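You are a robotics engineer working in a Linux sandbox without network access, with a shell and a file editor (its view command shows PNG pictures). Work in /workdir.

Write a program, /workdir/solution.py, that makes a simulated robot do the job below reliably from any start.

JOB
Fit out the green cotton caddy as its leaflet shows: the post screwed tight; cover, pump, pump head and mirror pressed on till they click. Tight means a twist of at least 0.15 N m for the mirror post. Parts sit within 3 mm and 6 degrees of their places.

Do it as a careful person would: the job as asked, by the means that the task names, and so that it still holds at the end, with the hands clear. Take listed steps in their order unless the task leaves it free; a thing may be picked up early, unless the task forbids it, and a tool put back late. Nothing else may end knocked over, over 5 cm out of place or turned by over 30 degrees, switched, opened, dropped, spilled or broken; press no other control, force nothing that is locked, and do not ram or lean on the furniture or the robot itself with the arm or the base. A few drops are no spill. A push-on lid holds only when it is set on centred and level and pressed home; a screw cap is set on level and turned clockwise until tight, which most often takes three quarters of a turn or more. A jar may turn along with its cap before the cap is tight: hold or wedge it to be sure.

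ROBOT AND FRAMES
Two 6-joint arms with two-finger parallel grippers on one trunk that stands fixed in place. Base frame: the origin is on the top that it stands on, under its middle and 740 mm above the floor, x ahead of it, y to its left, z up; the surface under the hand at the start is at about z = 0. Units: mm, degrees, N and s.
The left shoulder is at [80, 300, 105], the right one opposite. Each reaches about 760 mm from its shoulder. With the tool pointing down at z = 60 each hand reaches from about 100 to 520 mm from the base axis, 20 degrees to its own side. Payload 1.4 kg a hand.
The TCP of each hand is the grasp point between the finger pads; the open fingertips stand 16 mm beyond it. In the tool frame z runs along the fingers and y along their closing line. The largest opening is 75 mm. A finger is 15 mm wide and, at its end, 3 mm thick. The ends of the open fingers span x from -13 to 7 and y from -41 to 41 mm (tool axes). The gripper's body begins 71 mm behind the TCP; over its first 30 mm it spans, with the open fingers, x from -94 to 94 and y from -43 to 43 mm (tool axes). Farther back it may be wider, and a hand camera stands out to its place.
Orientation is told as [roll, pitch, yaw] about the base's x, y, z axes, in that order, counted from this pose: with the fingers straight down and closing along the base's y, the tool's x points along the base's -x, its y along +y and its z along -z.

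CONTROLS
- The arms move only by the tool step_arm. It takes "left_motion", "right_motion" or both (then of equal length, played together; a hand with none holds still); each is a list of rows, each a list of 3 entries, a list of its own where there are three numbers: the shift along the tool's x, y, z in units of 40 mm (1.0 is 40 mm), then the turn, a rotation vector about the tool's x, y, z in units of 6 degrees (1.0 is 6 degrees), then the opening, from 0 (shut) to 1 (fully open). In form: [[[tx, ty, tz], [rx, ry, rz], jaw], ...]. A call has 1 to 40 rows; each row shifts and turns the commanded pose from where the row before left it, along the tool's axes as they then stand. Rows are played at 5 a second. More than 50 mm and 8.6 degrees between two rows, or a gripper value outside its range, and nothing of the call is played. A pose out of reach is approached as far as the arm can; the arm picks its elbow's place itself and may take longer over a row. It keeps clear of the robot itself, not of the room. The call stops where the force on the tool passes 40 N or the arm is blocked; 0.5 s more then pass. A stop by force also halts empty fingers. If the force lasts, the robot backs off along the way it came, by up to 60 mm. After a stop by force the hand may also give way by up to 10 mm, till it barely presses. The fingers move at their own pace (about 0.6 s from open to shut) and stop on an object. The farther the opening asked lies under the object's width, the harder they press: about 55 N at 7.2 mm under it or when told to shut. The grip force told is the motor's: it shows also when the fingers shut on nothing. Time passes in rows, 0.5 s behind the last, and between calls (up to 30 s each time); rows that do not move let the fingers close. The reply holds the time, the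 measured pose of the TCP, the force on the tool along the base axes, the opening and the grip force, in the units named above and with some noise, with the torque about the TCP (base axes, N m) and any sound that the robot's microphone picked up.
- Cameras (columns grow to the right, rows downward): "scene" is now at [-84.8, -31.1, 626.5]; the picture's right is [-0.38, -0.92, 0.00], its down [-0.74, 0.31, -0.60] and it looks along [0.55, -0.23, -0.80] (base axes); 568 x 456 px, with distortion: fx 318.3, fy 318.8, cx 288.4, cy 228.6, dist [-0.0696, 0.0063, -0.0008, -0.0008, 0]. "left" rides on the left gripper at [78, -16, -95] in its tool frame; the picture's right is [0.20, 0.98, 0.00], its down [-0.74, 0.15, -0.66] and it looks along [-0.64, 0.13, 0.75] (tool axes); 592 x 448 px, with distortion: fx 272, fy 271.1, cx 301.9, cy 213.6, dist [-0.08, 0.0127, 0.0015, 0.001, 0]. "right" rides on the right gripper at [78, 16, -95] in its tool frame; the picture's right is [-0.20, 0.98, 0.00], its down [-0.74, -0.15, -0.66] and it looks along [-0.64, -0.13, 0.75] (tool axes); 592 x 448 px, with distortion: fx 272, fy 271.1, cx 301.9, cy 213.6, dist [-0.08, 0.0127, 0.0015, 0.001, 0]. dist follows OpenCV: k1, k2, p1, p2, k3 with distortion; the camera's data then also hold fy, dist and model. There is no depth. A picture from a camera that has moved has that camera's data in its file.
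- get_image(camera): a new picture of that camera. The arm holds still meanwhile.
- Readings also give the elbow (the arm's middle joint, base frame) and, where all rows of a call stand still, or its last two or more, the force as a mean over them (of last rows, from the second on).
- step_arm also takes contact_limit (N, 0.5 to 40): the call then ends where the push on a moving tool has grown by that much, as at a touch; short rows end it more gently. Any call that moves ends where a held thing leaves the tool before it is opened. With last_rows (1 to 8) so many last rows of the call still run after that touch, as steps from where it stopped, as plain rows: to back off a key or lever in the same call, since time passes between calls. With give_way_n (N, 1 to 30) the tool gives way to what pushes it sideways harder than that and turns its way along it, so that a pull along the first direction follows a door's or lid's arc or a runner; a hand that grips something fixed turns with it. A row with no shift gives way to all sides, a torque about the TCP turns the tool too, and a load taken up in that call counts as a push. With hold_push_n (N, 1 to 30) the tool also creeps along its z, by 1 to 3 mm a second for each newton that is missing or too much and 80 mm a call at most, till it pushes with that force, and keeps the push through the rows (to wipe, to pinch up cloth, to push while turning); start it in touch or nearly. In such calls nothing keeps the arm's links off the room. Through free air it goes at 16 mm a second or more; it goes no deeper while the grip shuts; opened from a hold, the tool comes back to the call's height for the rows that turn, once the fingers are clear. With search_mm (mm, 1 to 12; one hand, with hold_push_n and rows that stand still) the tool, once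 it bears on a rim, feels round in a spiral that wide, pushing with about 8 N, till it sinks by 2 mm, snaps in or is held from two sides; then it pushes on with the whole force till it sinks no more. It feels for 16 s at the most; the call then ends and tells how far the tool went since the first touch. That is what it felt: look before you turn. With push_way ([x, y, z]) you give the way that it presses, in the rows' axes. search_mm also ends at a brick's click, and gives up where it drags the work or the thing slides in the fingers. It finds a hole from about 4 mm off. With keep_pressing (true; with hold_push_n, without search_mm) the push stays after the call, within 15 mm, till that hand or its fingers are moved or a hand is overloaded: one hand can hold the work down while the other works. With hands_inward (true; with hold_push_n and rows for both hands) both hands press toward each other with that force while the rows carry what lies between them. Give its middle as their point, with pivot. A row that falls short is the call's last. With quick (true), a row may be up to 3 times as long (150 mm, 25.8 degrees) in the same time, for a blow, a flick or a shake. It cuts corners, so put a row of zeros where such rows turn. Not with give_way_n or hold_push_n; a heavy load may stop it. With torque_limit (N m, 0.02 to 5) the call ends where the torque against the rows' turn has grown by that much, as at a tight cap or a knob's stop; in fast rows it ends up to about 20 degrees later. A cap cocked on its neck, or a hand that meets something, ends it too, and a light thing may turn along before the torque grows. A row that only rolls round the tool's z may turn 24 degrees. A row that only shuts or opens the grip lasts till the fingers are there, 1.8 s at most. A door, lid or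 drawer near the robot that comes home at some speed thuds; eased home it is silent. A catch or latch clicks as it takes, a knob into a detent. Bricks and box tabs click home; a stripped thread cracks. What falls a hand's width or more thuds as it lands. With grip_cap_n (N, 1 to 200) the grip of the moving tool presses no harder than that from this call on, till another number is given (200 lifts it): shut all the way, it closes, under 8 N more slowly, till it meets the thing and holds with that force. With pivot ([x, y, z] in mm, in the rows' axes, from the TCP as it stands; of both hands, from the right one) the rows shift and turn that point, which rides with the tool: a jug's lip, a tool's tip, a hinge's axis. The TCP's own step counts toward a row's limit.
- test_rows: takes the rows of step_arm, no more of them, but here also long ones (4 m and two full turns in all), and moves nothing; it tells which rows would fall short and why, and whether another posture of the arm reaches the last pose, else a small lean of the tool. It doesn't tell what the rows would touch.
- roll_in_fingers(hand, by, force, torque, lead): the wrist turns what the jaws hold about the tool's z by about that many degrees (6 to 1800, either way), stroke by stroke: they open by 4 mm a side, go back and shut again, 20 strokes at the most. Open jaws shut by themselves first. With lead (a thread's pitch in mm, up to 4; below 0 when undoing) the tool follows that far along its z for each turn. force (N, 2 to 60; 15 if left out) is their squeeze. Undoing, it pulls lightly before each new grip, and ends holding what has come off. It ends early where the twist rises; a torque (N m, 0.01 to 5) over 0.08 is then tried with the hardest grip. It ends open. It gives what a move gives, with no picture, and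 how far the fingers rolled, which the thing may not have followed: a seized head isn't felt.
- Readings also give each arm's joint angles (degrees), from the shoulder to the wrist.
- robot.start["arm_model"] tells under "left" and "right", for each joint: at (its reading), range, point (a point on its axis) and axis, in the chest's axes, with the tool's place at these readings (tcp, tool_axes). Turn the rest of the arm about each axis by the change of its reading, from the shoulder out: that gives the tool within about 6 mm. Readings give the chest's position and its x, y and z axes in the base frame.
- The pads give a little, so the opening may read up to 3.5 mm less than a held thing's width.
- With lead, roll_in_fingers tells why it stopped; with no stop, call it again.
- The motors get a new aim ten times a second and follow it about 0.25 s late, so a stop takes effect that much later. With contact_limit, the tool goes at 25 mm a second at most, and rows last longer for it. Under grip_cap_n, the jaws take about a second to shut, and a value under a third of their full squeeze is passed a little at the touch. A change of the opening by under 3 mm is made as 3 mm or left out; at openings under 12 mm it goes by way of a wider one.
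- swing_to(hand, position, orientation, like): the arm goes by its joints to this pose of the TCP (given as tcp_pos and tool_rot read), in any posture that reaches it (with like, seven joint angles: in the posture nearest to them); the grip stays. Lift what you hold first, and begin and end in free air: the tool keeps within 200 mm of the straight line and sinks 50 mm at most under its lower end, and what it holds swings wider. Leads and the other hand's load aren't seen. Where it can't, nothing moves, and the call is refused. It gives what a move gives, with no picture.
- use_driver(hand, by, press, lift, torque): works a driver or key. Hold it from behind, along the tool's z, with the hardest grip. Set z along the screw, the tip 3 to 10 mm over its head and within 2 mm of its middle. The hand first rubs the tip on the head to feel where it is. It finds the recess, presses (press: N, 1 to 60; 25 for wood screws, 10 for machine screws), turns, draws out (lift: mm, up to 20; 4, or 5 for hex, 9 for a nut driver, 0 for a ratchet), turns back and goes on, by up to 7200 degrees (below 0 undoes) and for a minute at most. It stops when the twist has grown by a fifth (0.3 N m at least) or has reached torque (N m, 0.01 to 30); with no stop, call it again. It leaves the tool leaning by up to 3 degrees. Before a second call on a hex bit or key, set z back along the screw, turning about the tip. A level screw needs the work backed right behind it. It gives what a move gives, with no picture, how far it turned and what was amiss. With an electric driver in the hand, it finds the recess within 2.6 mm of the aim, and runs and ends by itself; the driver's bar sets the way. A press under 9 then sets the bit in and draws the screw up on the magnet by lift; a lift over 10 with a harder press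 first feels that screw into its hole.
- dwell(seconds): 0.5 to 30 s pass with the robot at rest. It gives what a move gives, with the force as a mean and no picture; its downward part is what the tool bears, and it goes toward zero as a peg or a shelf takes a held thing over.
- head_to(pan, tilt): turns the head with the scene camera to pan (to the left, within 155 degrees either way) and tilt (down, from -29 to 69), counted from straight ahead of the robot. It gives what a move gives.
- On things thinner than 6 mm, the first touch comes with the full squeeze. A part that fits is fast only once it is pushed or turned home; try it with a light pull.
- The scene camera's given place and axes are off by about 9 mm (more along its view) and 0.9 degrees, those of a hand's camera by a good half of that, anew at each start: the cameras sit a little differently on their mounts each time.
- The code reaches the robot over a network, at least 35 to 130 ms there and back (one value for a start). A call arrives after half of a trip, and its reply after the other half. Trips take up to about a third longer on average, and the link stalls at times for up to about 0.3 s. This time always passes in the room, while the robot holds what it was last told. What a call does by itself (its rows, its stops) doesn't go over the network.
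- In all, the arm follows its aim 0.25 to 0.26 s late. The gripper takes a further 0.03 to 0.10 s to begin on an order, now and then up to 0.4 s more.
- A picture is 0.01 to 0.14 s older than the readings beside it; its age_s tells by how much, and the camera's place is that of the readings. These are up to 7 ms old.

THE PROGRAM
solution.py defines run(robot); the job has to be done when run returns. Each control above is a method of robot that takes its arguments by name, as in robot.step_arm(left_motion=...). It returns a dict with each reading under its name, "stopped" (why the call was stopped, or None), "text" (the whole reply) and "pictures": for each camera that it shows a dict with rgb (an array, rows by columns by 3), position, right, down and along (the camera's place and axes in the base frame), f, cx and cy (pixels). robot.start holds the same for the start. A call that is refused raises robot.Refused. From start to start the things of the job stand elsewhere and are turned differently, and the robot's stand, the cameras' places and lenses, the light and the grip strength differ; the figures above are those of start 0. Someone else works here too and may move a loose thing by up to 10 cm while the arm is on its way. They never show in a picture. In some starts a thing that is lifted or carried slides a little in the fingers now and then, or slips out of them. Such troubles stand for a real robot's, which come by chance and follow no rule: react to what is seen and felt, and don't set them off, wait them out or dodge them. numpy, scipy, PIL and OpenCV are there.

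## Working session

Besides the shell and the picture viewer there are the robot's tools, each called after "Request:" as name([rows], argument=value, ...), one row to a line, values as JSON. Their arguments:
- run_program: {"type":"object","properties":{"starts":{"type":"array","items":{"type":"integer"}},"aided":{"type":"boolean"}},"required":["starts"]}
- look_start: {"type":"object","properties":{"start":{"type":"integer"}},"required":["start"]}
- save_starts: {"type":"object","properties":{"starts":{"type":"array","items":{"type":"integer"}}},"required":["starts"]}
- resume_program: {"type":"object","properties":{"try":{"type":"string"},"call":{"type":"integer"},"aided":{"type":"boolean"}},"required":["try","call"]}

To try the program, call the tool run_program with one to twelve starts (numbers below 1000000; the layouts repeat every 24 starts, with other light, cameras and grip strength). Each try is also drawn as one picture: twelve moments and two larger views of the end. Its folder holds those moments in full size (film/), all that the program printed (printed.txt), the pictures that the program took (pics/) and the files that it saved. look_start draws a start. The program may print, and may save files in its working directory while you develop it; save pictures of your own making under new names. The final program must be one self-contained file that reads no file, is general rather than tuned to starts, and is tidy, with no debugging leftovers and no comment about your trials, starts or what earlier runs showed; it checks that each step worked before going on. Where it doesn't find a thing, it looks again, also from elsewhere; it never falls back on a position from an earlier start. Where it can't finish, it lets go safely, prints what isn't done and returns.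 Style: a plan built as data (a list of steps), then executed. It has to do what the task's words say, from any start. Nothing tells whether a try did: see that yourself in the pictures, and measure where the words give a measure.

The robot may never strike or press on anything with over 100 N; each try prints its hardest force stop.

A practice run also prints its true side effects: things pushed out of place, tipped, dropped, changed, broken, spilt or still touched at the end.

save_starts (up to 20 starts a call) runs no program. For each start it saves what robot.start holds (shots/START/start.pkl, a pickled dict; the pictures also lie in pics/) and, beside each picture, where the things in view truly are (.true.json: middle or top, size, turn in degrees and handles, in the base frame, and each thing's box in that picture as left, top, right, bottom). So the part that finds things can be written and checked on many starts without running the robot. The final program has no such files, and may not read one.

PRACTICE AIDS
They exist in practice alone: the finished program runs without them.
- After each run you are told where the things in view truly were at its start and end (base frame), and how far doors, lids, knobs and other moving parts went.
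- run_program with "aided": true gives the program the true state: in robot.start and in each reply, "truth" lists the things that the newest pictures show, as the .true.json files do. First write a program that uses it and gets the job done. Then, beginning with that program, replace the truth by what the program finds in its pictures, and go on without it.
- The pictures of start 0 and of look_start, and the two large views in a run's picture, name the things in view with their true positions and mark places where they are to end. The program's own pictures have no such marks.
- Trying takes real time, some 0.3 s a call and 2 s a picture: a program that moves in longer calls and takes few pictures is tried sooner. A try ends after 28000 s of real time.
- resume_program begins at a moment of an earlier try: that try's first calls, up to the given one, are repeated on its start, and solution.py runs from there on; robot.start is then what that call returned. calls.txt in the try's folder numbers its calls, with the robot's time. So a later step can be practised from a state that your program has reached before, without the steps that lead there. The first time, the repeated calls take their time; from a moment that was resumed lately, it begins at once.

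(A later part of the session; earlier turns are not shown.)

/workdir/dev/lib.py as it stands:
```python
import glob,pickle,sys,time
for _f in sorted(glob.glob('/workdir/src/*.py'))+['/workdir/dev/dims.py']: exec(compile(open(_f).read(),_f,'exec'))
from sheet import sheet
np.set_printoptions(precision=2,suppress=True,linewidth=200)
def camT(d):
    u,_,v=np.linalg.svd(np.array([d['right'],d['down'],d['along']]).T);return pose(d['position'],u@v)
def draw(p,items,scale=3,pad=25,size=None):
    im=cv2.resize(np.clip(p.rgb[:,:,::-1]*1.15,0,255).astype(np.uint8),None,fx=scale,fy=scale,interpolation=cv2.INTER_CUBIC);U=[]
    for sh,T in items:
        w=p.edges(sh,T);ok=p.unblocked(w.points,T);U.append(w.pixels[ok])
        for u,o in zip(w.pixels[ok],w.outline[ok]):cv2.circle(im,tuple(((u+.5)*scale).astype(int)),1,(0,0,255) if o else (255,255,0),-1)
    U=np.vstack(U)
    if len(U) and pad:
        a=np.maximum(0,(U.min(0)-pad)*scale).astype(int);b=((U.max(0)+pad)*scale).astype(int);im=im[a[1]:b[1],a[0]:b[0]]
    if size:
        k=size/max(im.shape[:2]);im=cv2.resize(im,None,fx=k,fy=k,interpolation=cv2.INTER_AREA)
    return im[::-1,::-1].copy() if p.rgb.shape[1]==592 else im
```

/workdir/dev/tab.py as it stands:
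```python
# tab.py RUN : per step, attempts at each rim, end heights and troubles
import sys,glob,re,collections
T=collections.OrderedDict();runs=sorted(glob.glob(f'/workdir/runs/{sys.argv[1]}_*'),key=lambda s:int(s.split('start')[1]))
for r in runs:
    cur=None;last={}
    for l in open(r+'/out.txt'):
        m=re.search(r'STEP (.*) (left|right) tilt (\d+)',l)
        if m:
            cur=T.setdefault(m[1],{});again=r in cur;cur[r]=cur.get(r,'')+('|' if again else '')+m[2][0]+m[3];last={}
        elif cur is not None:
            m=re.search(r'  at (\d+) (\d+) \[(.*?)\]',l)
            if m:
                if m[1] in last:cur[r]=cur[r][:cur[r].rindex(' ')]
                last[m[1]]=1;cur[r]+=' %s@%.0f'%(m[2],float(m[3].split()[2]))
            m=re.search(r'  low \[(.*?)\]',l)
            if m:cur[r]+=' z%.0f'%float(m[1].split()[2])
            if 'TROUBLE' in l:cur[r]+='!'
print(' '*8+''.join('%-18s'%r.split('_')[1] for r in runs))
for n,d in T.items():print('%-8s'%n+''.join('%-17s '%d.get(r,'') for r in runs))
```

Request:
run_program(starts=[2,7,11,6,1,5,9,0], aided=true)

```text
start 2: the program ran to its end; ended at 810 s after 1026 calls; force stops 0; side effects: none; picture: runs/019_start2/film.png
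truly, at the start (base frame, mm): caddy base middle [281.0, -55.0, 16.0], turned -87.0 degrees; ring dish middle [383.0, -45.0, 7.0], turned -94.0 degrees; pad tube middle [156.0, 36.0, 39.0], turned -68.0 degrees; bud pot middle [296.0, 129.0, 20.0], turned -93.0 degrees; toner bottle middle [532.0, 135.0, 35.0], turned -88.0 degrees; cotton pad stack middle [191.0, 202.0, 15.0], turned -88.0 degrees; cotton pad stack middle [455.0, 211.0, 15.0], turned -106.0 degrees; cotton bud bundle middle [454.0, 141.0, 36.0], turned -96.0 degrees; tube lid middle [392.0, 62.0, 14.0], turned -100.0 degrees; face brush middle [284.0, -344.0, 78.0], turned -99.0 degrees; cream spatula middle [334.0, -352.0, 68.0], turned -9.0 degrees; mirror post middle [182.0, -185.0, 49.0], turned -111.0 degrees; toner pump middle [235.0, -336.0, 39.0], turned -99.0 degrees; bud cover middle [457.0, -151.0, 27.0], turned -102.0 degrees; pump head middle [376.0, -148.0, 11.0], turned -72.0 degrees; swivel mirror middle [390.0, -361.0, 84.0], turned -99.0 degrees
truly, at the end (base frame, mm): caddy base middle [281.0, -55.0, 16.0], turned -87.0 degrees; ring dish middle [298.0, -154.0, 26.0], turned -100.0 degrees; pad tube middle [153.0, 43.0, 39.0], turned -67.0 degrees; bud pot middle [280.0, -27.0, 25.0], turned -113.0 degrees; toner bottle middle [282.0, -90.0, 40.0], turned -177.0 degrees; cotton pad stack middle [191.0, 202.0, 15.0], turned -88.0 degrees; cotton pad stack middle [455.0, 211.0, 15.0], turned -106.0 degrees; cotton bud bundle middle [454.0, 141.0, 36.0], turned -96.0 degrees; tube lid middle [392.0, 62.0, 14.0], turned -100.0 degrees; face brush middle [284.0, -344.0, 78.0], turned -99.0 degrees; cream spatula middle [334.0, -352.0, 68.0], turned -9.0 degrees; mirror post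 middle [299.0, -154.0, 71.0], turned -57.0 degrees; toner pump middle [235.0, -336.0, 39.0], turned -99.0 degrees; bud cover middle [457.0, -151.0, 27.0], turned -102.0 degrees; pump head middle [376.0, -148.0, 11.0], turned -72.0 degrees; swivel mirror middle [390.0, -361.0, 84.0], turned -99.0 degrees
Trying again: the caddy is not where it was.
Trying again: the caddy is not where it was.
Trying again: the caddy is not where it was.
Trying again: the caddy is not where it was.
Not fitted: tube, pads 1, pads 2, bundle, pump, cover, head, lid, spatula, brush, mirror (the caddy is not where it was).

start 7: the program ran to its end; ended at 963 s after 598 calls; force stops 0; side effects: none; picture: runs/019_start7/film.png
truly, at the start (base frame, mm): caddy base middle [280.0, -47.0, 16.0], turned -93.0 degrees; ring dish middle [385.0, -96.0, 7.0], turned -119.0 degrees; pad tube middle [201.0, 173.0, 39.0], turned -59.0 degrees; bud pot middle [440.0, -2.0, 20.0], turned -96.0 degrees; toner bottle middle [478.0, 171.0, 35.0], turned -71.0 degrees; cotton pad stack middle [295.0, 228.0, 15.0], turned -71.0 degrees; cotton pad stack middle [379.0, 225.0, 15.0], turned -64.0 degrees; cotton bud bundle middle [488.0, 81.0, 36.0], turned -101.0 degrees; tube lid middle [387.0, 109.0, 14.0], turned -124.0 degrees; face brush middle [378.0, -303.0, 78.0], turned -108.0 degrees; cream spatula middle [425.0, -319.0, 68.0], turned -18.0 degrees; mirror post middle [174.0, -223.0, 49.0], turned -109.0 degrees; toner pump middle [330.0, -288.0, 39.0], turned -108.0 degrees; bud cover middle [472.0, -105.0, 27.0], turned -87.0 degrees; pump head middle [381.0, -191.0, 11.0], turned -115.0 degrees; swivel mirror middle [480.0, -336.0, 84.0], turned -108.0 degrees
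truly, at the end (base frame, mm): caddy base middle [280.0, -47.0, 16.0], turned -93.0 degrees; ring dish middle [286.0, -148.0, 26.0], turned -102.0 degrees; pad tube middle [285.0, 49.0, 44.0], turned -68.0 degrees; bud pot middle [281.0, -20.0, 25.0], turned -83.0 degrees; toner bottle middle [277.0, -81.0, 40.0], turned 176.0 degrees; cotton pad stack middle [284.0, 49.0, 24.0], turned -105.0 degrees; cotton pad stack middle [284.0, 49.0, 54.0], turned -98.0 degrees; cotton bud bundle middle [280.0, -21.0, 45.0], turned -84.0 degrees; tube lid middle [284.0, 49.0, 90.0], turned -142.0 degrees; face brush middle [247.0, -125.0, 57.0], turned -66.0 degrees; cream spatula middle [244.0, -159.0, 47.0], turned 87.0 degrees; mirror post middle [287.0, -147.0, 71.0], turned -94.0 degrees; toner pump middle [277.0, -81.0, 58.0], turned -53.0 degrees; bud cover middle [281.0, -20.0, 62.0], turned -47.0 degrees; pump head middle [277.0, -81.0, 94.0], turned -91.0 degrees; swivel mirror middle [287.0, -147.0, 151.0], turned -94.0 degrees
Trying again: the bundle is not where it was.

start 11: the program ran to its end; ended at 957 s after 806 calls; force stops 0; side effects: none; picture: runs/019_start11/film.png
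truly, at the start (base frame, mm): caddy base middle [263.0, -58.0, 16.0], turned -96.0 degrees; ring dish middle [443.0, -67.0, 7.0], turned -60.0 degrees; pad tube middle [195.0, 141.0, 39.0], turned -99.0 degrees; bud pot middle [394.0, 39.0, 20.0], turned -90.0 degrees; toner bottle middle [449.0, 214.0, 35.0], turned -94.0 degrees; cotton pad stack middle [216.0, 260.0, 15.0], turned -103.0 degrees; cotton pad stack middle [367.0, 222.0, 15.0], turned -77.0 degrees; cotton bud bundle middle [472.0, 21.0, 36.0], turned -73.0 degrees; tube lid middle [369.0, 142.0, 14.0], turned -91.0 degrees; face brush middle [321.0, -326.0, 78.0], turned -109.0 degrees; cream spatula middle [368.0, -342.0, 68.0], turned -19.0 degrees; mirror post middle [239.0, -225.0, 49.0], turned -91.0 degrees; toner pump middle [274.0, -309.0, 39.0], turned -109.0 degrees; bud cover middle [382.0, -152.0, 27.0], turned -103.0 degrees; pump head middle [474.0, -200.0, 11.0], turned -99.0 degrees; swivel mirror middle [422.0, -361.0, 84.0], turned -109.0 degrees
truly, at the end (base frame, mm): caddy base middle [264.0, -58.0, 16.0], turned -96.0 degrees; ring dish middle [265.0, -158.0, 26.0], turned -27.0 degrees; pad tube middle [274.0, 38.0, 44.0], turned -100.0 degrees; bud pot middle [266.0, -30.0, 25.0], turned -123.0 degrees; toner bottle middle [259.0, -92.0, 40.0], turned 173.0 degrees; cotton pad stack middle [273.0, 39.0, 54.0], turned -91.0 degrees; cotton pad stack middle [274.0, 38.0, 24.0], turned -112.0 degrees; cotton bud bundle middle [266.0, -29.0, 45.0], turned -96.0 degrees; tube lid middle [274.0, 39.0, 90.0], turned -112.0 degrees; face brush middle [226.0, -134.0, 57.0], turned -58.0 degrees; cream spatula middle [223.0, -168.0, 47.0], turned 84.0 degrees; mirror post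 middle [265.0, -158.0, 71.0], turned -16.0 degrees; toner pump middle [259.0, -92.0, 58.0], turned -45.0 degrees; bud cover middle [266.0, -30.0, 62.0], turned -41.0 degrees; pump head middle [259.0, -92.0, 94.0], turned -66.0 degrees; swivel mirror middle [265.0, -158.0, 151.0], turned -97.0 degrees
Trying again: the cover is not where it was.

start 6: the program ran to its end; ended at 1034 s after 2059 calls; force stops 0; side effects: none; picture: runs/019_start6/film.png
truly, at the start (base frame, mm): caddy base middle [248.0, -52.0, 16.0], turned -96.0 degrees; ring dish middle [420.0, -61.0, 7.0], turned -115.0 degrees; pad tube middle [251.0, 140.0, 39.0], turned -86.0 degrees; bud pot middle [366.0, 41.0, 20.0], turned -76.0 degrees; toner bottle middle [501.0, 185.0, 35.0], turned -67.0 degrees; cotton pad stack middle [150.0, 216.0, 15.0], turned -102.0 degrees; cotton pad stack middle [402.0, 221.0, 15.0], turned -106.0 degrees; cotton bud bundle middle [454.0, 101.0, 36.0], turned -68.0 degrees; tube lid middle [329.0, 142.0, 14.0], turned -84.0 degrees; face brush middle [320.0, -340.0, 78.0], turned -95.0 degrees; cream spatula middle [370.0, -345.0, 68.0], turned -5.0 degrees; mirror post middle [184.0, -247.0, 49.0], turned -103.0 degrees; toner pump middle [270.0, -336.0, 39.0], turned -95.0 degrees; bud cover middle [380.0, -230.0, 27.0], turned -81.0 degrees; pump head middle [424.0, -160.0, 11.0], turned -87.0 degrees; swivel mirror middle [426.0, -350.0, 84.0], turned -95.0 degrees
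truly, at the end (base frame, mm): caddy base middle [248.0, -52.0, 16.0], turned -96.0 degrees; ring dish middle [250.0, -153.0, 26.0], turned -111.0 degrees; pad tube middle [257.0, 44.0, 44.0], turned -94.0 degrees; bud pot middle [251.0, -25.0, 25.0], turned -96.0 degrees; toner bottle middle [244.0, -86.0, 40.0], turned 174.0 degrees; cotton pad stack middle [257.0, 44.0, 24.0], turned -167.0 degrees; cotton pad stack middle [257.0, 44.0, 54.0], turned -146.0 degrees; cotton bud bundle middle [250.0, -25.0, 45.0], turned -101.0 degrees; tube lid middle [257.0, 44.0, 90.0], turned -105.0 degrees; face brush middle [211.0, -128.0, 57.0], turned -37.0 degrees; cream spatula middle [208.0, -162.0, 47.0], turned 84.0 degrees; mirror post middle [251.0, -152.0, 71.0], turned 17.0 degrees; toner pump middle [244.0, -86.0, 58.0], turned -35.0 degrees; bud cover middle [251.0, -25.0, 62.0], turned -37.0 degrees; pump head middle [244.0, -86.0, 94.0], turned -58.0 degrees; swivel mirror middle [251.0, -152.0, 151.0], turned -95.0 degrees

start 1: the program ran to its end; ended at 1194 s after 1241 calls; force stops 0; side effects: none; picture: runs/019_start1/film.png
truly, at the start (base frame, mm): caddy base middle [268.0, -146.0, 16.0], turned -95.0 degrees; ring dish middle [368.0, -337.0, 7.0], turned -83.0 degrees; pad tube middle [293.0, 38.0, 39.0], turned -87.0 degrees; bud pot middle [387.0, -163.0, 20.0], turned -79.0 degrees; toner bottle middle [443.0, 108.0, 35.0], turned -112.0 degrees; cotton pad stack middle [206.0, 106.0, 15.0], turned -102.0 degrees; cotton pad stack middle [362.0, 133.0, 15.0], turned -96.0 degrees; cotton bud bundle middle [467.0, -122.0, 36.0], turned -94.0 degrees; tube lid middle [370.0, 48.0, 14.0], turned -88.0 degrees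; cream spatula middle [293.0, -422.0, 68.0], turned -6.0 degrees; mirror post middle [275.0, -341.0, 49.0], turned -83.0 degrees; bud cover middle [398.0, -249.0, 27.0], turned -63.0 degrees; pump head middle [474.0, -347.0, 11.0], turned -97.0 degrees; swivel mirror middle [350.0, -429.0, 84.0], turned -96.0 degrees; drawer divider middle [411.0, 276.0, 17.0], turned -90.0 degrees; drawer divider middle [455.0, 276.0, 17.0], turned -90.0 degrees
truly, at the end (base frame, mm): caddy base middle [268.0, -146.0, 16.0], turned -95.0 degrees; ring dish middle [272.0, -246.0, 25.0], turned -105.0 degrees; pad tube middle [275.0, -49.0, 44.0], turned -98.0 degrees; bud pot middle [270.0, -117.0, 25.0], turned -59.0 degrees; toner bottle middle [265.0, -179.0, 40.0], turned 175.0 degrees; cotton pad stack middle [275.0, -48.0, 54.0], turned -113.0 degrees; cotton pad stack middle [275.0, -49.0, 24.0], turned -121.0 degrees; cotton bud bundle middle [269.0, -117.0, 45.0], turned -75.0 degrees; tube lid middle [275.0, -49.0, 90.0], turned -108.0 degrees; face brush middle [233.0, -223.0, 57.0], turned -23.0 degrees; cream spatula middle [231.0, -257.0, 47.0], turned 85.0 degrees; mirror post middle [273.0, -246.0, 71.0], turned -1.0 degrees; toner pump middle [265.0, -179.0, 58.0], turned 80.0 degrees; bud cover middle [270.0, -117.0, 62.0], turned -45.0 degrees; pump head middle [265.0, -179.0, 94.0], turned -59.0 degrees; swivel mirror middle [273.0, -246.0, 151.0], turned -95.0 degrees
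Trying again: the head does not go in.

start 5: the program ran to its end; ended at 1014 s after 747 calls; force stops 0; side effects: none; picture: runs/019_start5/film.png
truly, at the start (base frame, mm): caddy base middle [264.0, -140.0, 16.0], turned -91.0 degrees; ring dish middle [361.0, -227.0, 7.0], turned -92.0 degrees; pad tube middle [299.0, 47.0, 39.0], turned -95.0 degrees; bud pot middle [439.0, -174.0, 20.0], turned -86.0 degrees; toner bottle middle [438.0, 103.0, 35.0], turned -96.0 degrees; cotton pad stack middle [260.0, 128.0, 15.0], turned -116.0 degrees; cotton pad stack middle [469.0, -14.0, 15.0], turned -88.0 degrees; cotton bud bundle middle [465.0, -91.0, 36.0], turned -93.0 degrees; tube lid middle [389.0, 1.0, 14.0], turned -78.0 degrees; face brush middle [313.0, -447.0, 78.0], turned -87.0 degrees; cream spatula middle [363.0, -445.0, 68.0], turned 3.0 degrees; mirror post middle [296.0, -355.0, 49.0], turned -122.0 degrees; bud cover middle [374.0, -301.0, 27.0], turned -96.0 degrees; pump head middle [452.0, -359.0, 11.0], turned -88.0 degrees; swivel mirror middle [420.0, -442.0, 84.0], turned -87.0 degrees; drawer divider middle [411.0, 276.0, 17.0], turned -90.0 degrees
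truly, at the end (base frame, mm): caddy base middle [264.0, -140.0, 16.0], turned -91.0 degrees; ring dish middle [275.0, -240.0, 26.0], turned -119.0 degrees; pad tube middle [265.0, -44.0, 44.0], turned -110.0 degrees; bud pot middle [264.0, -112.0, 25.0], turned -46.0 degrees; toner bottle middle [264.0, -173.0, 40.0], turned 179.0 degrees; cotton pad stack middle [266.0, -44.0, 54.0], turned -160.0 degrees; cotton pad stack middle [264.0, -43.0, 24.0], turned -88.0 degrees; cotton bud bundle middle [264.0, -114.0, 45.0], turned -63.0 degrees; tube lid middle [265.0, -44.0, 90.0], turned -97.0 degrees; face brush middle [235.0, -219.0, 57.0], turned -16.0 degrees; cream spatula middle [235.0, -253.0, 47.0], turned 90.0 degrees; mirror post middle [276.0, -239.0, 71.0], turned -4.0 degrees; toner pump middle [264.0, -173.0, 58.0], turned -48.0 degrees; bud cover middle [264.0, -112.0, 62.0], turned -40.0 degrees; pump head middle [264.0, -173.0, 94.0], turned -62.0 degrees; swivel mirror middle [276.0, -239.0, 151.0], turned -91.0 degrees
Trying again: the right arm was stopped on its way.

start 9: the program ran to its end; ended at 1002 s after 918 calls; force stops 0; side effects: none; picture: runs/019_start9/film.png
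truly, at the start (base frame, mm): caddy base middle [289.0, -153.0, 16.0], turned -88.0 degrees; ring dish middle [323.0, -340.0, 7.0], turned -97.0 degrees; pad tube middle [286.0, 49.0, 39.0], turned -88.0 degrees; bud pot middle [451.0, -154.0, 20.0], turned -85.0 degrees; toner bottle middle [452.0, 73.0, 35.0], turned -102.0 degrees; cotton pad stack middle [214.0, 132.0, 15.0], turned -61.0 degrees; cotton pad stack middle [343.0, 137.0, 15.0], turned -99.0 degrees; cotton bud bundle middle [472.0, -50.0, 36.0], turned -85.0 degrees; tube lid middle [373.0, 40.0, 14.0], turned -85.0 degrees; cream spatula middle [300.0, -434.0, 68.0], turned 6.0 degrees; mirror post middle [226.0, -340.0, 49.0], turned -65.0 degrees; toner pump middle [200.0, -445.0, 39.0], turned -84.0 degrees; bud cover middle [457.0, -229.0, 27.0], turned -93.0 degrees; pump head middle [408.0, -320.0, 11.0], turned -57.0 degrees; swivel mirror middle [356.0, -428.0, 84.0], turned -84.0 degrees; drawer divider middle [411.0, 276.0, 17.0], turned -90.0 degrees
truly, at the end (base frame, mm): caddy base middle [289.0, -153.0, 16.0], turned -88.0 degrees; ring dish middle [304.0, -252.0, 25.0], turned -122.0 degrees; pad tube middle [286.0, -57.0, 44.0], turned -99.0 degrees; bud pot middle [288.0, -126.0, 25.0], turned -83.0 degrees; toner bottle middle [289.0, -188.0, 40.0], turned -178.0 degrees; cotton pad stack middle [286.0, -57.0, 54.0], turned -70.0 degrees; cotton pad stack middle [286.0, -56.0, 24.0], turned -132.0 degrees; cotton bud bundle middle [288.0, -127.0, 45.0], turned -64.0 degrees; tube lid middle [287.0, -57.0, 90.0], turned -103.0 degrees; face brush middle [263.0, -233.0, 57.0], turned 2.0 degrees; cream spatula middle [264.0, -269.0, 47.0], turned 91.0 degrees; mirror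 post middle [305.0, -252.0, 71.0], turned 12.0 degrees; toner pump middle [289.0, -188.0, 58.0], turned -55.0 degrees; bud cover middle [288.0, -126.0, 62.0], turned -49.0 degrees; pump head middle [289.0, -188.0, 94.0], turned -42.0 degrees; swivel mirror middle [305.0, -252.0, 151.0], turned -88.0 degrees

start 0: the program ran to its end; ended at 320 s after 451 calls; force stops 0; side effects: none; picture: runs/019_start0/film.png
truly, at the start (base frame, mm): caddy base middle [257.0, -157.0, 16.0], turned -101.0 degrees; ring dish middle [370.0, -285.0, 7.0], turned -92.0 degrees; pad tube middle [263.0, 45.0, 39.0], turned -94.0 degrees; bud pot middle [414.0, -132.0, 20.0], turned -55.0 degrees; toner bottle middle [484.0, 115.0, 35.0], turned -83.0 degrees; cotton pad stack middle [222.0, 144.0, 15.0], turned -63.0 degrees; cotton pad stack middle [377.0, 137.0, 15.0], turned -98.0 degrees; cotton bud bundle middle [477.0, -35.0, 36.0], turned -128.0 degrees; tube lid middle [388.0, 21.0, 14.0], turned -83.0 degrees; face brush middle [313.0, -406.0, 78.0], turned -105.0 degrees; cream spatula middle [361.0, -419.0, 68.0], turned -15.0 degrees; mirror post middle [373.0, -213.0, 49.0], turned -81.0 degrees; toner pump middle [264.0, -392.0, 39.0], turned -105.0 degrees; bud cover middle [465.0, -240.0, 27.0], turned -98.0 degrees; pump head middle [479.0, -308.0, 11.0], turned -89.0 degrees; swivel mirror middle [416.0, -434.0, 84.0], turned -105.0 degrees
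truly, at the end (base frame, mm): caddy base middle [181.0, -207.0, 16.0], turned -102.0 degrees; ring dish middle [369.0, -284.0, 7.0], turned -92.0 degrees; pad tube middle [263.0, 45.0, 39.0], turned -94.0 degrees; bud pot middle [414.0, -132.0, 20.0], turned -55.0 degrees; toner bottle middle [484.0, 115.0, 35.0], turned -83.0 degrees; cotton pad stack middle [222.0, 144.0, 15.0], turned -63.0 degrees; cotton pad stack middle [377.0, 137.0, 15.0], turned -98.0 degrees; cotton bud bundle middle [477.0, -35.0, 36.0], turned -128.0 degrees; tube lid middle [388.0, 21.0, 14.0], turned -83.0 degrees; face brush middle [313.0, -406.0, 78.0], turned -105.0 degrees; cream spatula middle [361.0, -419.0, 68.0], turned -15.0 degrees; mirror post middle [373.0, -213.0, 49.0], turned -81.0 degrees; toner pump middle [264.0, -392.0, 39.0], turned -105.0 degrees; bud cover middle [465.0, -240.0, 27.0], turned -98.0 degrees; pump head middle [479.0, -308.0, 11.0], turned -89.0 degrees; swivel mirror middle [416.0, -434.0, 84.0], turned -105.0 degrees
Trying again: the caddy is not where it was.
Trying again: no hand can bring the dish to its place.
Trying again: no hand can bring the dish to its place.
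Trying again: no hand can bring the dish to its place.
Not fitted: dish, post, pot, bottle, tube, pads 1, pads 2, bundle, pump, cover, head, lid, spatula, brush, mirror (no hand can bring the dish to its place).
```

```bash
cd /workdir; grep -n -E "TROUBLE|TRUTH|SURVEY|STEP|SAYS|replan|real" runs/019_start0/out.txt | cut -c1-260; echo; awk '/STEP tube/{f=1} f' runs/019_start2/out.txt | head -50 | cut -c1-220
```

```text
1:[8 12] SURVEY missing [] cadd 0 leaf -1 rack -1 pump 2 brus 3 spat 3 mirr 3 dish 3 post 2 pot 2 bott 4 tube 2 pads 2 pads 2 bund 2 cove 2 head 3 lid 1 cup -1
5:[84 192] STEP dish right tilt 5 cost 2.9
6:[88 203]    TRUTH caddy base [257.0, -157.0, 16.0] -> [195.0, -198.0, 16.0] yaw -102.0 tilt 0
11:[88 203]  replan dish right tilt 5 cost 2.9
12:[93 210]    TRUTH caddy base [195.0, -198.0, 16.0] -> [181.0, -207.0, 16.0] yaw -102.0 tilt 0
17:[93 210]  replan dish right tilt 5 cost 2.9
25:[103 225] TROUBLE the caddy is not where it was
26:[115 246] SURVEY missing [] cadd 0 leaf -1 rack -1 pump 1 brus 2 spat 2 mirr 2 dish 2 post 1 pot 1 bott 2 tube 2 pads 3 pads 3 bund 3 cove 2 head 2 lid 3 cup -1
27:[115 246] TROUBLE no hand can bring the dish to its place
28:[117 267] SURVEY missing [] cadd 0 leaf -1 rack -1 pump 1 brus 2 spat 2 mirr 2 dish 2 post 1 pot 1 bott 2 tube 2 pads 3 pads 3 bund 3 cove 2 head 2 lid 3 cup -1
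29:[117 267] TROUBLE no hand can bring the dish to its place
30:[119 286] SURVEY missing [] cadd 0 leaf -1 rack -1 pump 1 brus 2 spat 2 mirr 2 dish 2 post 1 pot 1 bott 2 tube 2 pads 3 pads 3 bund 3 cove 2 head 2 lid 3 cup -1
31:[119 286] TROUBLE no hand can bring the dish to its place
32:[121 303] SURVEY missing [] cadd 0 leaf -1 rack -1 pump 1 brus 2 spat 2 mirr 2 dish 2 post 1 pot 1 bott 2 tube 2 pads 3 pads 3 bund 3 cove 2 head 2 lid 3 cup -1
33:[121 303] real s 343

[268 530] STEP tube left tilt 10 cost 1.8
[273 539]   part tube [-0.8  0.3  0.5  0.   0.   0. ] [0.76, 0.87, 202.0]
[273 539]  replan tube left tilt 10 cost 1.8
[275 552]   part tube [-0.2  0.   0.4  0.   0.   0. ] [0.77, 0.88, 210.0]
[277 554]   part tube [-0.4  0.1  0.5  0.   0.   0. ] [0.75, 0.87, 244.0]
[277 554]   grasp off [ 0.7  0.   1.  -0.2  0.1 -0.1]
[279 558]   width 57.4 15.3
[281 559]   held [ 0.2 -0.   0.6  0.1 -0.3 -0. ] [0.79, 0.87, 244.0] wide [ 0.1 -0.   0.7  0.1 -0.3 -0. ] 0.79 57.4
[283 561]   held [ 0.2 -0.1  0.6  0.  -0.2 -0. ] [0.81, 0.84, 244.0] wide [ 0.1 -0.1  0.8  0.  -0.2 -0. ] 0.81 57.4
[283 561]   caddy [-0.9  0.9 -0.2  0.   0.   1. ] [0.42, 0.64, 430.0]
[283 561] TROUBLE the caddy is not where it was
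[295 584] SURVEY missing [] cadd 0 leaf -1 rack -1 pump 2 brus 3 spat 3 mirr 4 dish 1 post 1 pot 0 bott 1 tube 2 pads 1 pads 5 bund 3 cove 4 head 3 lid 3 cup -1
[295 584] STEP tube left tilt 10 cost 1.8
[299 597]   part tube [-1.3  1.   0.2  0.   0.   0. ] [0.76, 0.87, 199.0]
[299 597]  replan tube left tilt 10 cost 1.8
[301 610]   part tube [-0.3  0.1  0.3  0.   0.   0. ] [0.77, 0.88, 206.0]
[303 612]   part tube [ 0.4 -0.   0.3  0.   0.   0. ] [0.74, 0.87, 239.0]
[303 612]   grasp off [-0.1 -1.2 -2.   0.1 -0.2  0.1]
[305 615]   width 57.4 16.0
[307 616]   held [ 0.6 -0.   0.4  0.1 -0.2 -0. ] [0.79, 0.89, 241.0] wide [ 0.5 -0.1  0.5  0.1 -0.2 -0. ] 0.79 57.4
[309 618]   held [ 0.5 -0.1  0.5  0.  -0.1 -0. ] [0.79, 0.85, 241.0] wide [ 0.5 -0.1  0.6  0.  -0.2 -0. ] 0.79 57.4
[309 618]   caddy [-1.   0.4 -0.1  0.   0.   0.8] [0.43, 0.61, 424.0]
[309 618] TROUBLE the caddy is not where it was
[321 641] SURVEY missing [] cadd 0 leaf -1 rack -1 pump 2 brus 3 spat 3 mirr 4 dish 1 post 1 pot 0 bott 1 tube 2 pads 1 pads 5 bund 3 cove 4 head 3 lid 3 cup -1
[321 641] STEP tube left tilt 10 cost 1.8
[325 654]   part tube [-1.2  1.2  0.2  0.   0.   0. ] [0.75, 0.86, 196.0]
[325 654]  replan tube left tilt 10 cost 1.8
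[327 667]   part tube [-0.2 -0.3  0.4  0.   0.   0. ] [0.75, 0.87, 207.0]
[329 669]   part tube [1.2 0.6 0.4 0.  0.  0. ] [0.75, 0.88, 239.0]
[329 669]   grasp off [ 0.1 -1.6 -2.4  0.   0.  -0.2]
[331 672]   width 57.7 11.4
[333 673]   held [ 0.3 -0.   1.3 -0.1 -0.2 -0. ] [0.78, 0.88, 241.0] wide [ 0.  -0.1  1.6 -0.1 -0.3 -0. ] 0.79 57.7
[335 676]   held [ 0.2 -0.1  1.3 -0.2 -0.1 -0. ] [0.8, 0.84, 241.0] wide [ 0.  -0.1  1.6 -0.2 -0.2 -0. ] 0.81 57.7
[335 676]   caddy [-1.3  0.7 -0.1  0.   0.   0.9] [0.42, 0.64, 427.0]
[335 676] TROUBLE the caddy is not where it was
[346 696] SURVEY missing [] cadd 0 leaf -1 rack -1 pump 2 brus 3 spat 3 mirr 4 dish 1 post 1 pot 0 bott 1 tube 3 pads 1 pads 5 bund 3 cove 4 head 3 lid 3 cup -1
[346 696] STEP tube left tilt 10 cost 1.8
[350 709]   part tube [-0.5  2.1  0.2  0.   0.   0. ] [0.75, 0.86, 196.0]
[350 709]  replan tube left tilt 10 cost 1.8
[352 723]   part tube [0.1 0.3 0.4 0.  0.  0. ] [0.76, 0.88, 206.0]
[354 725]   part tube [-0.  -0.1  0.3  0.   0.   0. ] [0.76, 0.88, 242.0]
[354 725]   grasp off [ 0.1 -0.6 -0.   0.1 -0.1 -0. ]
[356 729]   width 57.4 15.5
[358 730]   held [ 0.3 -0.1  0.5  0.1 -0.2 -0. ] [0.78, 0.86, 242.0] wide [ 0.2 -0.1  0.6  0.1 -0.3 -0. ] 0.78 57.4
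[360 732]   held [ 0.3 -0.1  0.5  0.  -0.2 -0. ] [0.81, 0.85, 242.0] wide [ 0.2 -0.1  0.6  0.  -0.2 -0. ] 0.81 57.4
[360 732]   caddy [-1.2  0.7 -0.1  0.   0.   0.9] [0.43, 0.64, 421.0]
[360 732] TROUBLE the caddy is not where it was
[371 753] SURVEY missing [] cadd 0 leaf -1 rack -1 pump 2 brus 3 spat 3 mirr 4 dish 1 post 1 pot 0 bott 1 tube 2 pads 1 pads 5 bund 3 cove 4 head 3 lid 3 cup -1
[371 753] STEP tube left tilt 10 cost 1.8
[375 767]   part tube [-0.4  0.7  0.2  0.   0.   0. ] [0.74, 0.86, 199.0]
```

View /workdir/runs/019_start0/film.png

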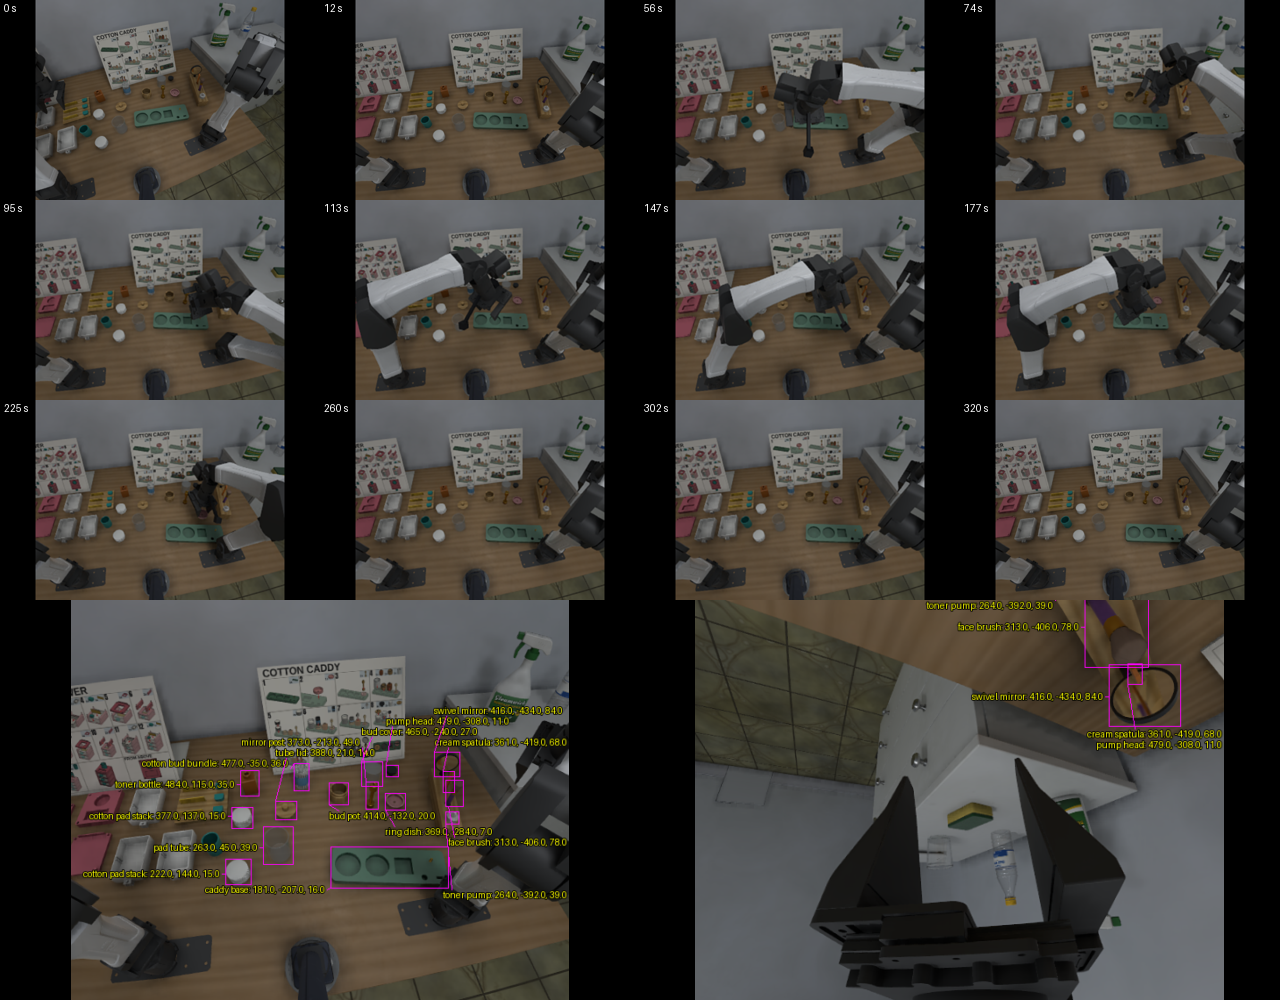

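```bash
cd /workdir; cat dev/show.py; python dev/tab.py 019; grep -n -B12 -A3 "TROUBLE" runs/019_start5/out.txt | cut -c1-330; grep -n -B75 "TROUBLE" runs/019_start1/out.txt | grep -v -E "caddy|held" | cut -c1-200
```

```text
# show.py run call[:name] ... : the fits of those calls drawn on their pictures
from lib import *
def load(run): return pickle.load(open(f'/workdir/runs/{run}/log.pkl','rb'))
def pic(L,d):
    P=L['pics'][d['id']];p=Picture(dict(P['data'],rgb=cv2.imdecode(P['data']['rgb'],1)),d["camera"],d["gain"]);p.blockers=d['blockers'].astype(float);p.tool=d['tool'];p.truth=P['truth'];return p
def mosaic(ims,cols,out):
    h=max(i.shape[0] for i in ims);w=max(i.shape[1] for i in ims);M=np.zeros((h*((len(ims)+cols-1)//cols),w*cols,3),np.uint8)
    for k,i in enumerate(ims):M[k//cols*h:k//cols*h+i.shape[0],k%cols*w:k%cols*w+i.shape[1]]=i
    cv2.imwrite('/workdir/v/'+out,M)
if __name__=='__main__':
    L=load(sys.argv[1]);ims=[];size=640 if len(sys.argv)<7 else 440
    for a in sys.argv[2:]:
        n,*nm=a.split(':');F={f['name']:f for f in L['fits'] if f['n']==int(n) and (not nm or f['name'] in nm)}
        if not F:
            P=next(p for p in L['pics'] if p['n']==int(n));im=cv2.imdecode(P['data']['rgb'],1)[:,:,::-1];im=im[::-1,::-1] if im.shape[1]==592 else im
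            im=cv2.resize(im,None,fx=size/592,fy=size/592)
        else:
            f=list(F.values())[-1];p=pic(L,f['pics'][0])
            if len(F)>1:p.blockers=p.blockers[:10]
            im=draw(p,[(SHAPES[k],g['match'][0]) for k,g in F.items()],3,25 if nm else 0,size)
        im=np.ascontiguousarray(im);cv2.putText(im,a,(4,14),0,.5,(0,255,255));ims.append(im)
    mosaic(ims,2 if len(ims)<5 else 3,'s.png')
        start0            start1            start2            start5            start6            start7            start9            start11           
dish    r5!!!!            r0 1@6 z-0        r5 1@6 z-0        r5 1@6 z-1        r5 2@6 z-0        r10 1@5 z-1       r0 1@6 z0         r10 1@6 z-1       
post                      r0 1@4 z4         r0 1@4 z4         r0!|r0 1@4 z4     r0 1@4 z4         r0 1@4 z4         r0 1@4 z4         r0 1@4 z4         
pot                       r5 1@6 z0         l5 1@7 z-0        r10 1@5 z-1       l25 1@7 z-0       r10 1@4 z-0       r5 1@5 z-1        l5 1@7 z-0        
bottle                    l25 1@7 z-1       l15 1@4 z-1       l25 3@3 z-0       l15 1@8 z-0       l15 1@10 z-0      r30 1@3 z-0       l15 1@4 z-1       
tube                      l10 1@7 z0        l10!|l10!|l10!|l10!|l10 l10 1@1 z0        l10 1@6 z-0       l10 1@7 z0        r10 1@4 z0        l10 1@6 z-0       
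pads 1                    l10 1@68                            r15 1@66          l5 1@67           l5 1@71           l10 1@66          l5 1@68           
pads 2                    l10 3@38                            l10 4@34          l5 1@38           l5 1@41           l10 1@36          l5 1@38           
bundle                    r10 1@31 z-1                        r10 1@27 z-0      l10 1@28 z0       l15!|r20 1@27 z0  r15 1@28 z-1      l15 1@30 z-0      
pump                      r0 1@46 1@7 z1                      r15 1@43 1@4 z0   r15 1@46 1@6 z0   r15 1@44 1@3 z0   r15 1@44 1@2 z-1  r15 1@44 1@4 z-0  
cover                     r10 1@40 1@3 z0                     r10 1@37 1@2 z-1  r10 1@39 1@4 z0   r10 1@38 1@1 z-0  r10 1@38 1@2 z-0  r10!|r10 1@37 1@2 z-1 
head                      r15 16@8!|r15 1@4 z-2                   r5 1@5 z-0        r10 1@5 z-1       r5 1@5 z-1        r10 1@5 z-1       r10 1@5 z-1       
lid                       l10 1@0 z-1                         l10 1@-0 z-0      l0 1@-1 z-0       l5 1@1 z0         l10 1@0 z0        l5 1@0 z-1        
spatula                   r10 1@6 z-1                         r10 1@8 z1        r10 1@8 z1        r10 1@7 z-0       r10 1@6 z-1       r10 1@8 z-0       
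brush                     r10 1@7 z0                          r10 1@5 z1        r10 1@7 z0        r10 1@7 z0        r10 1@6 z0        r10 1@7 z-1       
mirror                    r10 1@3 z1                          r10 1@2 z1        r10 1@3 z1        r10 1@3 z2        r10 1@3 z1        r15 1@2 z1        
30-[114 238]   part pump [ 3.7 -1.9 -0.3  0.   0.  -0. ] [0.69, 0.84, 105.0]
31-[114 238]   part brush [ 2.4 -2.8 -0.1 -0.   0.5 -0. ] [0.7, 0.88, 86.0]
32-[114 238]   part spatula [-0.5 -1.2  0.   0.7  1.1  1.2] [0.6, 0.73, 21.0]
33-[114 238]   part cover [-0.  -3.  -0.7  0.   0.   0. ] [0.62, 0.97, 109.0]
34-[114 238]   part post [ 1.4 -0.8 -0.3  0.   0.   0. ] [0.64, 1.0, 177.0]
35-[114 238]  replan post right tilt 0 cost 1.9
36-[116 240]   part post [ 0.3  0.2 -0.3  0.   0.   0. ] [0.67, 0.99, 187.0]
37-[118 242]   part post [ 0.1  0.1 -0.4  0.   0.   0. ] [0.66, 0.97, 228.0]
38-[118 242]   grasp off [ 0.9  0.3 -0.4 -0.1  0.1 -0.1]
39-[120 246]   width 21.4 26.1
40-[122 247]   held [ 1.6 -0.   0.4 -0.5 -0.1  0. ] [0.64, 0.94, 211.0] wide [ 1.9 -0.1  0.2 -0.5  0.1  0. ] 0.64 21.4
41-[123 250]    SAYS step_arm stopped in row 11 (right hand): the held thing left the tool; the commanded pose is now the measured one stopped in row 11 (right hand): the held thing left the tool; the commanded pose is now the measured one
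42:[123 250] TROUBLE the right arm was stopped on its way
43-[128 257] SURVEY missing [] cadd 0 leaf -1 rack -1 pump 2 brus 3 spat 6 mirr 7 dish 1 post 1 pot 1 bott 3 tube 5 pads 2 pads 2 bund 2 cove 3 head 6 lid 2 cup -1
44-[128 257] STEP post right tilt 0 cost 1.8
45-[132 273]   part cover [ 0.3  1.7 -0.5  0.   0.   0. ] [0.65, 0.93, 80.0]
330-[455 903]   part head [ 0.3 -0.  -0.5  0.   0.   0. ] [0.5, 0.83, 126.0]
331-[455 903]   grasp off [ 0.7  1.4 -2.8  0.1  0.   0.1]
332-[457 906]   width 32.6 45.7
336-[461 910]   host [-0.  -0.3 -0.2  0.1  0.2 -0. ] [0.72, 0.97, 131.0]
339-[463 913]   host [ 0.  -0.3 -0.2  0.   0.1  0. ] [0.65, 0.88, 130.0]
340-[463 913]   at 9 0 [ 0.6  1.1 15.5]
343-[465 916]   host [-0.1 -0.4 -0.2  0.   0.1 -0. ] [0.67, 0.84, 112.0]
344-[465 916]   at 9 1 [-0.   1.5  7.1] bias [-0.4 -0.8  0. ] lag 4.9 [2.6 2.1 3.5]
347-[467 920]   host [-0.3 -0.3 -0.3 -0.   0.1 -0. ] [0.66, 0.91, 116.0]
348-[467 920]   at 9 2 [0.  1.9 8.4] bias [-0.4 -1.7  0. ] lag 6.8 [1.8 0.4 5.7]
351-[469 923]   host [-0.3 -0.3 -0.2  0.   0.   0. ] [0.64, 0.9, 117.0]
352-[469 923]   at 9 3 [0.1 1.9 8.2] bias [-0.5 -2.   0. ] lag 6.9 [2.3 2.4 4.8]
355-[471 926]   host [-1.2 -0.2 -0.1  0.  -0.   0. ] [0.72, 0.81, 109.0]
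356-[471 926]   at 9 4 [-0.4  0.   6.9] bias [-0.6 -2.   0. ] lag 5.4 [2.5 1.6 4.2]
359-[473 930]   host [-0.6 -0.2 -0.2  0.   0.1  0. ] [0.66, 0.95, 128.0]
360-[473 930]   at 9 5 [2.1 2.  9.3] bias [-0.4 -2.   0. ] lag 7.9 [1.4 0.9 9.9]
363-[475 932]   host [-0.6 -0.2 -0.2 -0.   0.1 -0. ] [0.66, 0.86, 116.0]
364-[475 932]   at 9 6 [-0.   1.9  7.9] bias [-0.9 -2.   0. ] lag 6.5 [1.  0.5 6.4]
367-[477 935]   host [-1.7 -0.  -0.1  0.  -0.1  0. ] [0.7, 0.8, 109.0]
368-[477 935]   at 9 7 [-0.4 -0.1  7.1] bias [-0.4 -2.   0. ] lag 5.5 [-0.7  1.2  4.2]
371-[479 938]   host [-0.5 -0.1 -0.1 -0.1  0.  -0. ] [0.67, 0.96, 134.0]
372-[479 938]   at 9 8 [2.6 3.6 9.2] bias [-0.6 -2.   0. ] lag 8.2 [1.5 1.1 7.2]
375-[481 942]   host [-1.7 -0.   0.  -0.  -0.   0. ] [0.72, 0.84, 112.0]
376-[481 942]   at 9 9 [-0.8 -0.2  7.5] bias [-0.7 -2.   0. ] lag 6.1 [0.6 1.4 3.2]
379-[483 945]   host [-1.1  0.1 -0.1 -0.   0.  -0. ] [0.71, 0.83, 109.0]
380-[483 945]   at 9 10 [-0.6 -0.4  6.8] bias [-0.3 -2.   0. ] lag 5.1 [0.3 0.  5.4]
383-[485 948]   host [-0.6  0.  -0.2 -0.   0.1 -0. ] [0.7, 0.94, 137.0]
384-[485 948]   at 9 11 [2.9 3.9 9.7] bias [ 0.6 -1.9  0. ] lag 8.9 [1.4 1.6 9.6]
387-[487 951]   host [-0.5 -0.  -0.2 -0.   0.1 -0. ] [0.68, 0.83, 115.0]
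388-[487 951]   at 9 12 [-2.3  1.9  8.7] bias [-0.5 -2.   0. ] lag 7.1 [1.4 1.3 4.8]
391-[489 954]   host [-0.7 -0.  -0.2  0.   0.1 -0. ] [0.69, 0.96, 121.0]
392-[489 954]   at 9 13 [0.8 3.9 8.4] bias [ 0.1 -2.   0. ] lag 6.8 [2.5 0.9 8.5]
395-[491 958]   host [-0.6  0.  -0.2  0.1  0.1  0. ] [0.69, 0.89, 117.0]
396-[491 958]   at 9 14 [-0.9  2.6  8.6] bias [ 1. -2.  0.] lag 7.0 [2.2 2.3 4.4]
399-[493 961]   host [-0.7  0.2 -0.1 -0.   0.1 -0. ] [0.7, 0.8, 113.0]
400-[493 961]   at 9 15 [-2.   1.9  8.2] bias [ 1.8 -2.   0. ] lag 6.5 [ 1.3  0.6 10.5]
403-[495 965]   host [-0.7  0.3 -0.1 -0.   0.1 -0. ] [0.67, 0.95, 121.0]
404-[495 965]   at 9 16 [1.1 3.1 8.5] bias [ 2. -2.  0.] lag 7.0 [0.5 1.1 7.3]
405:[495 965] TROUBLE the head does not go in
```

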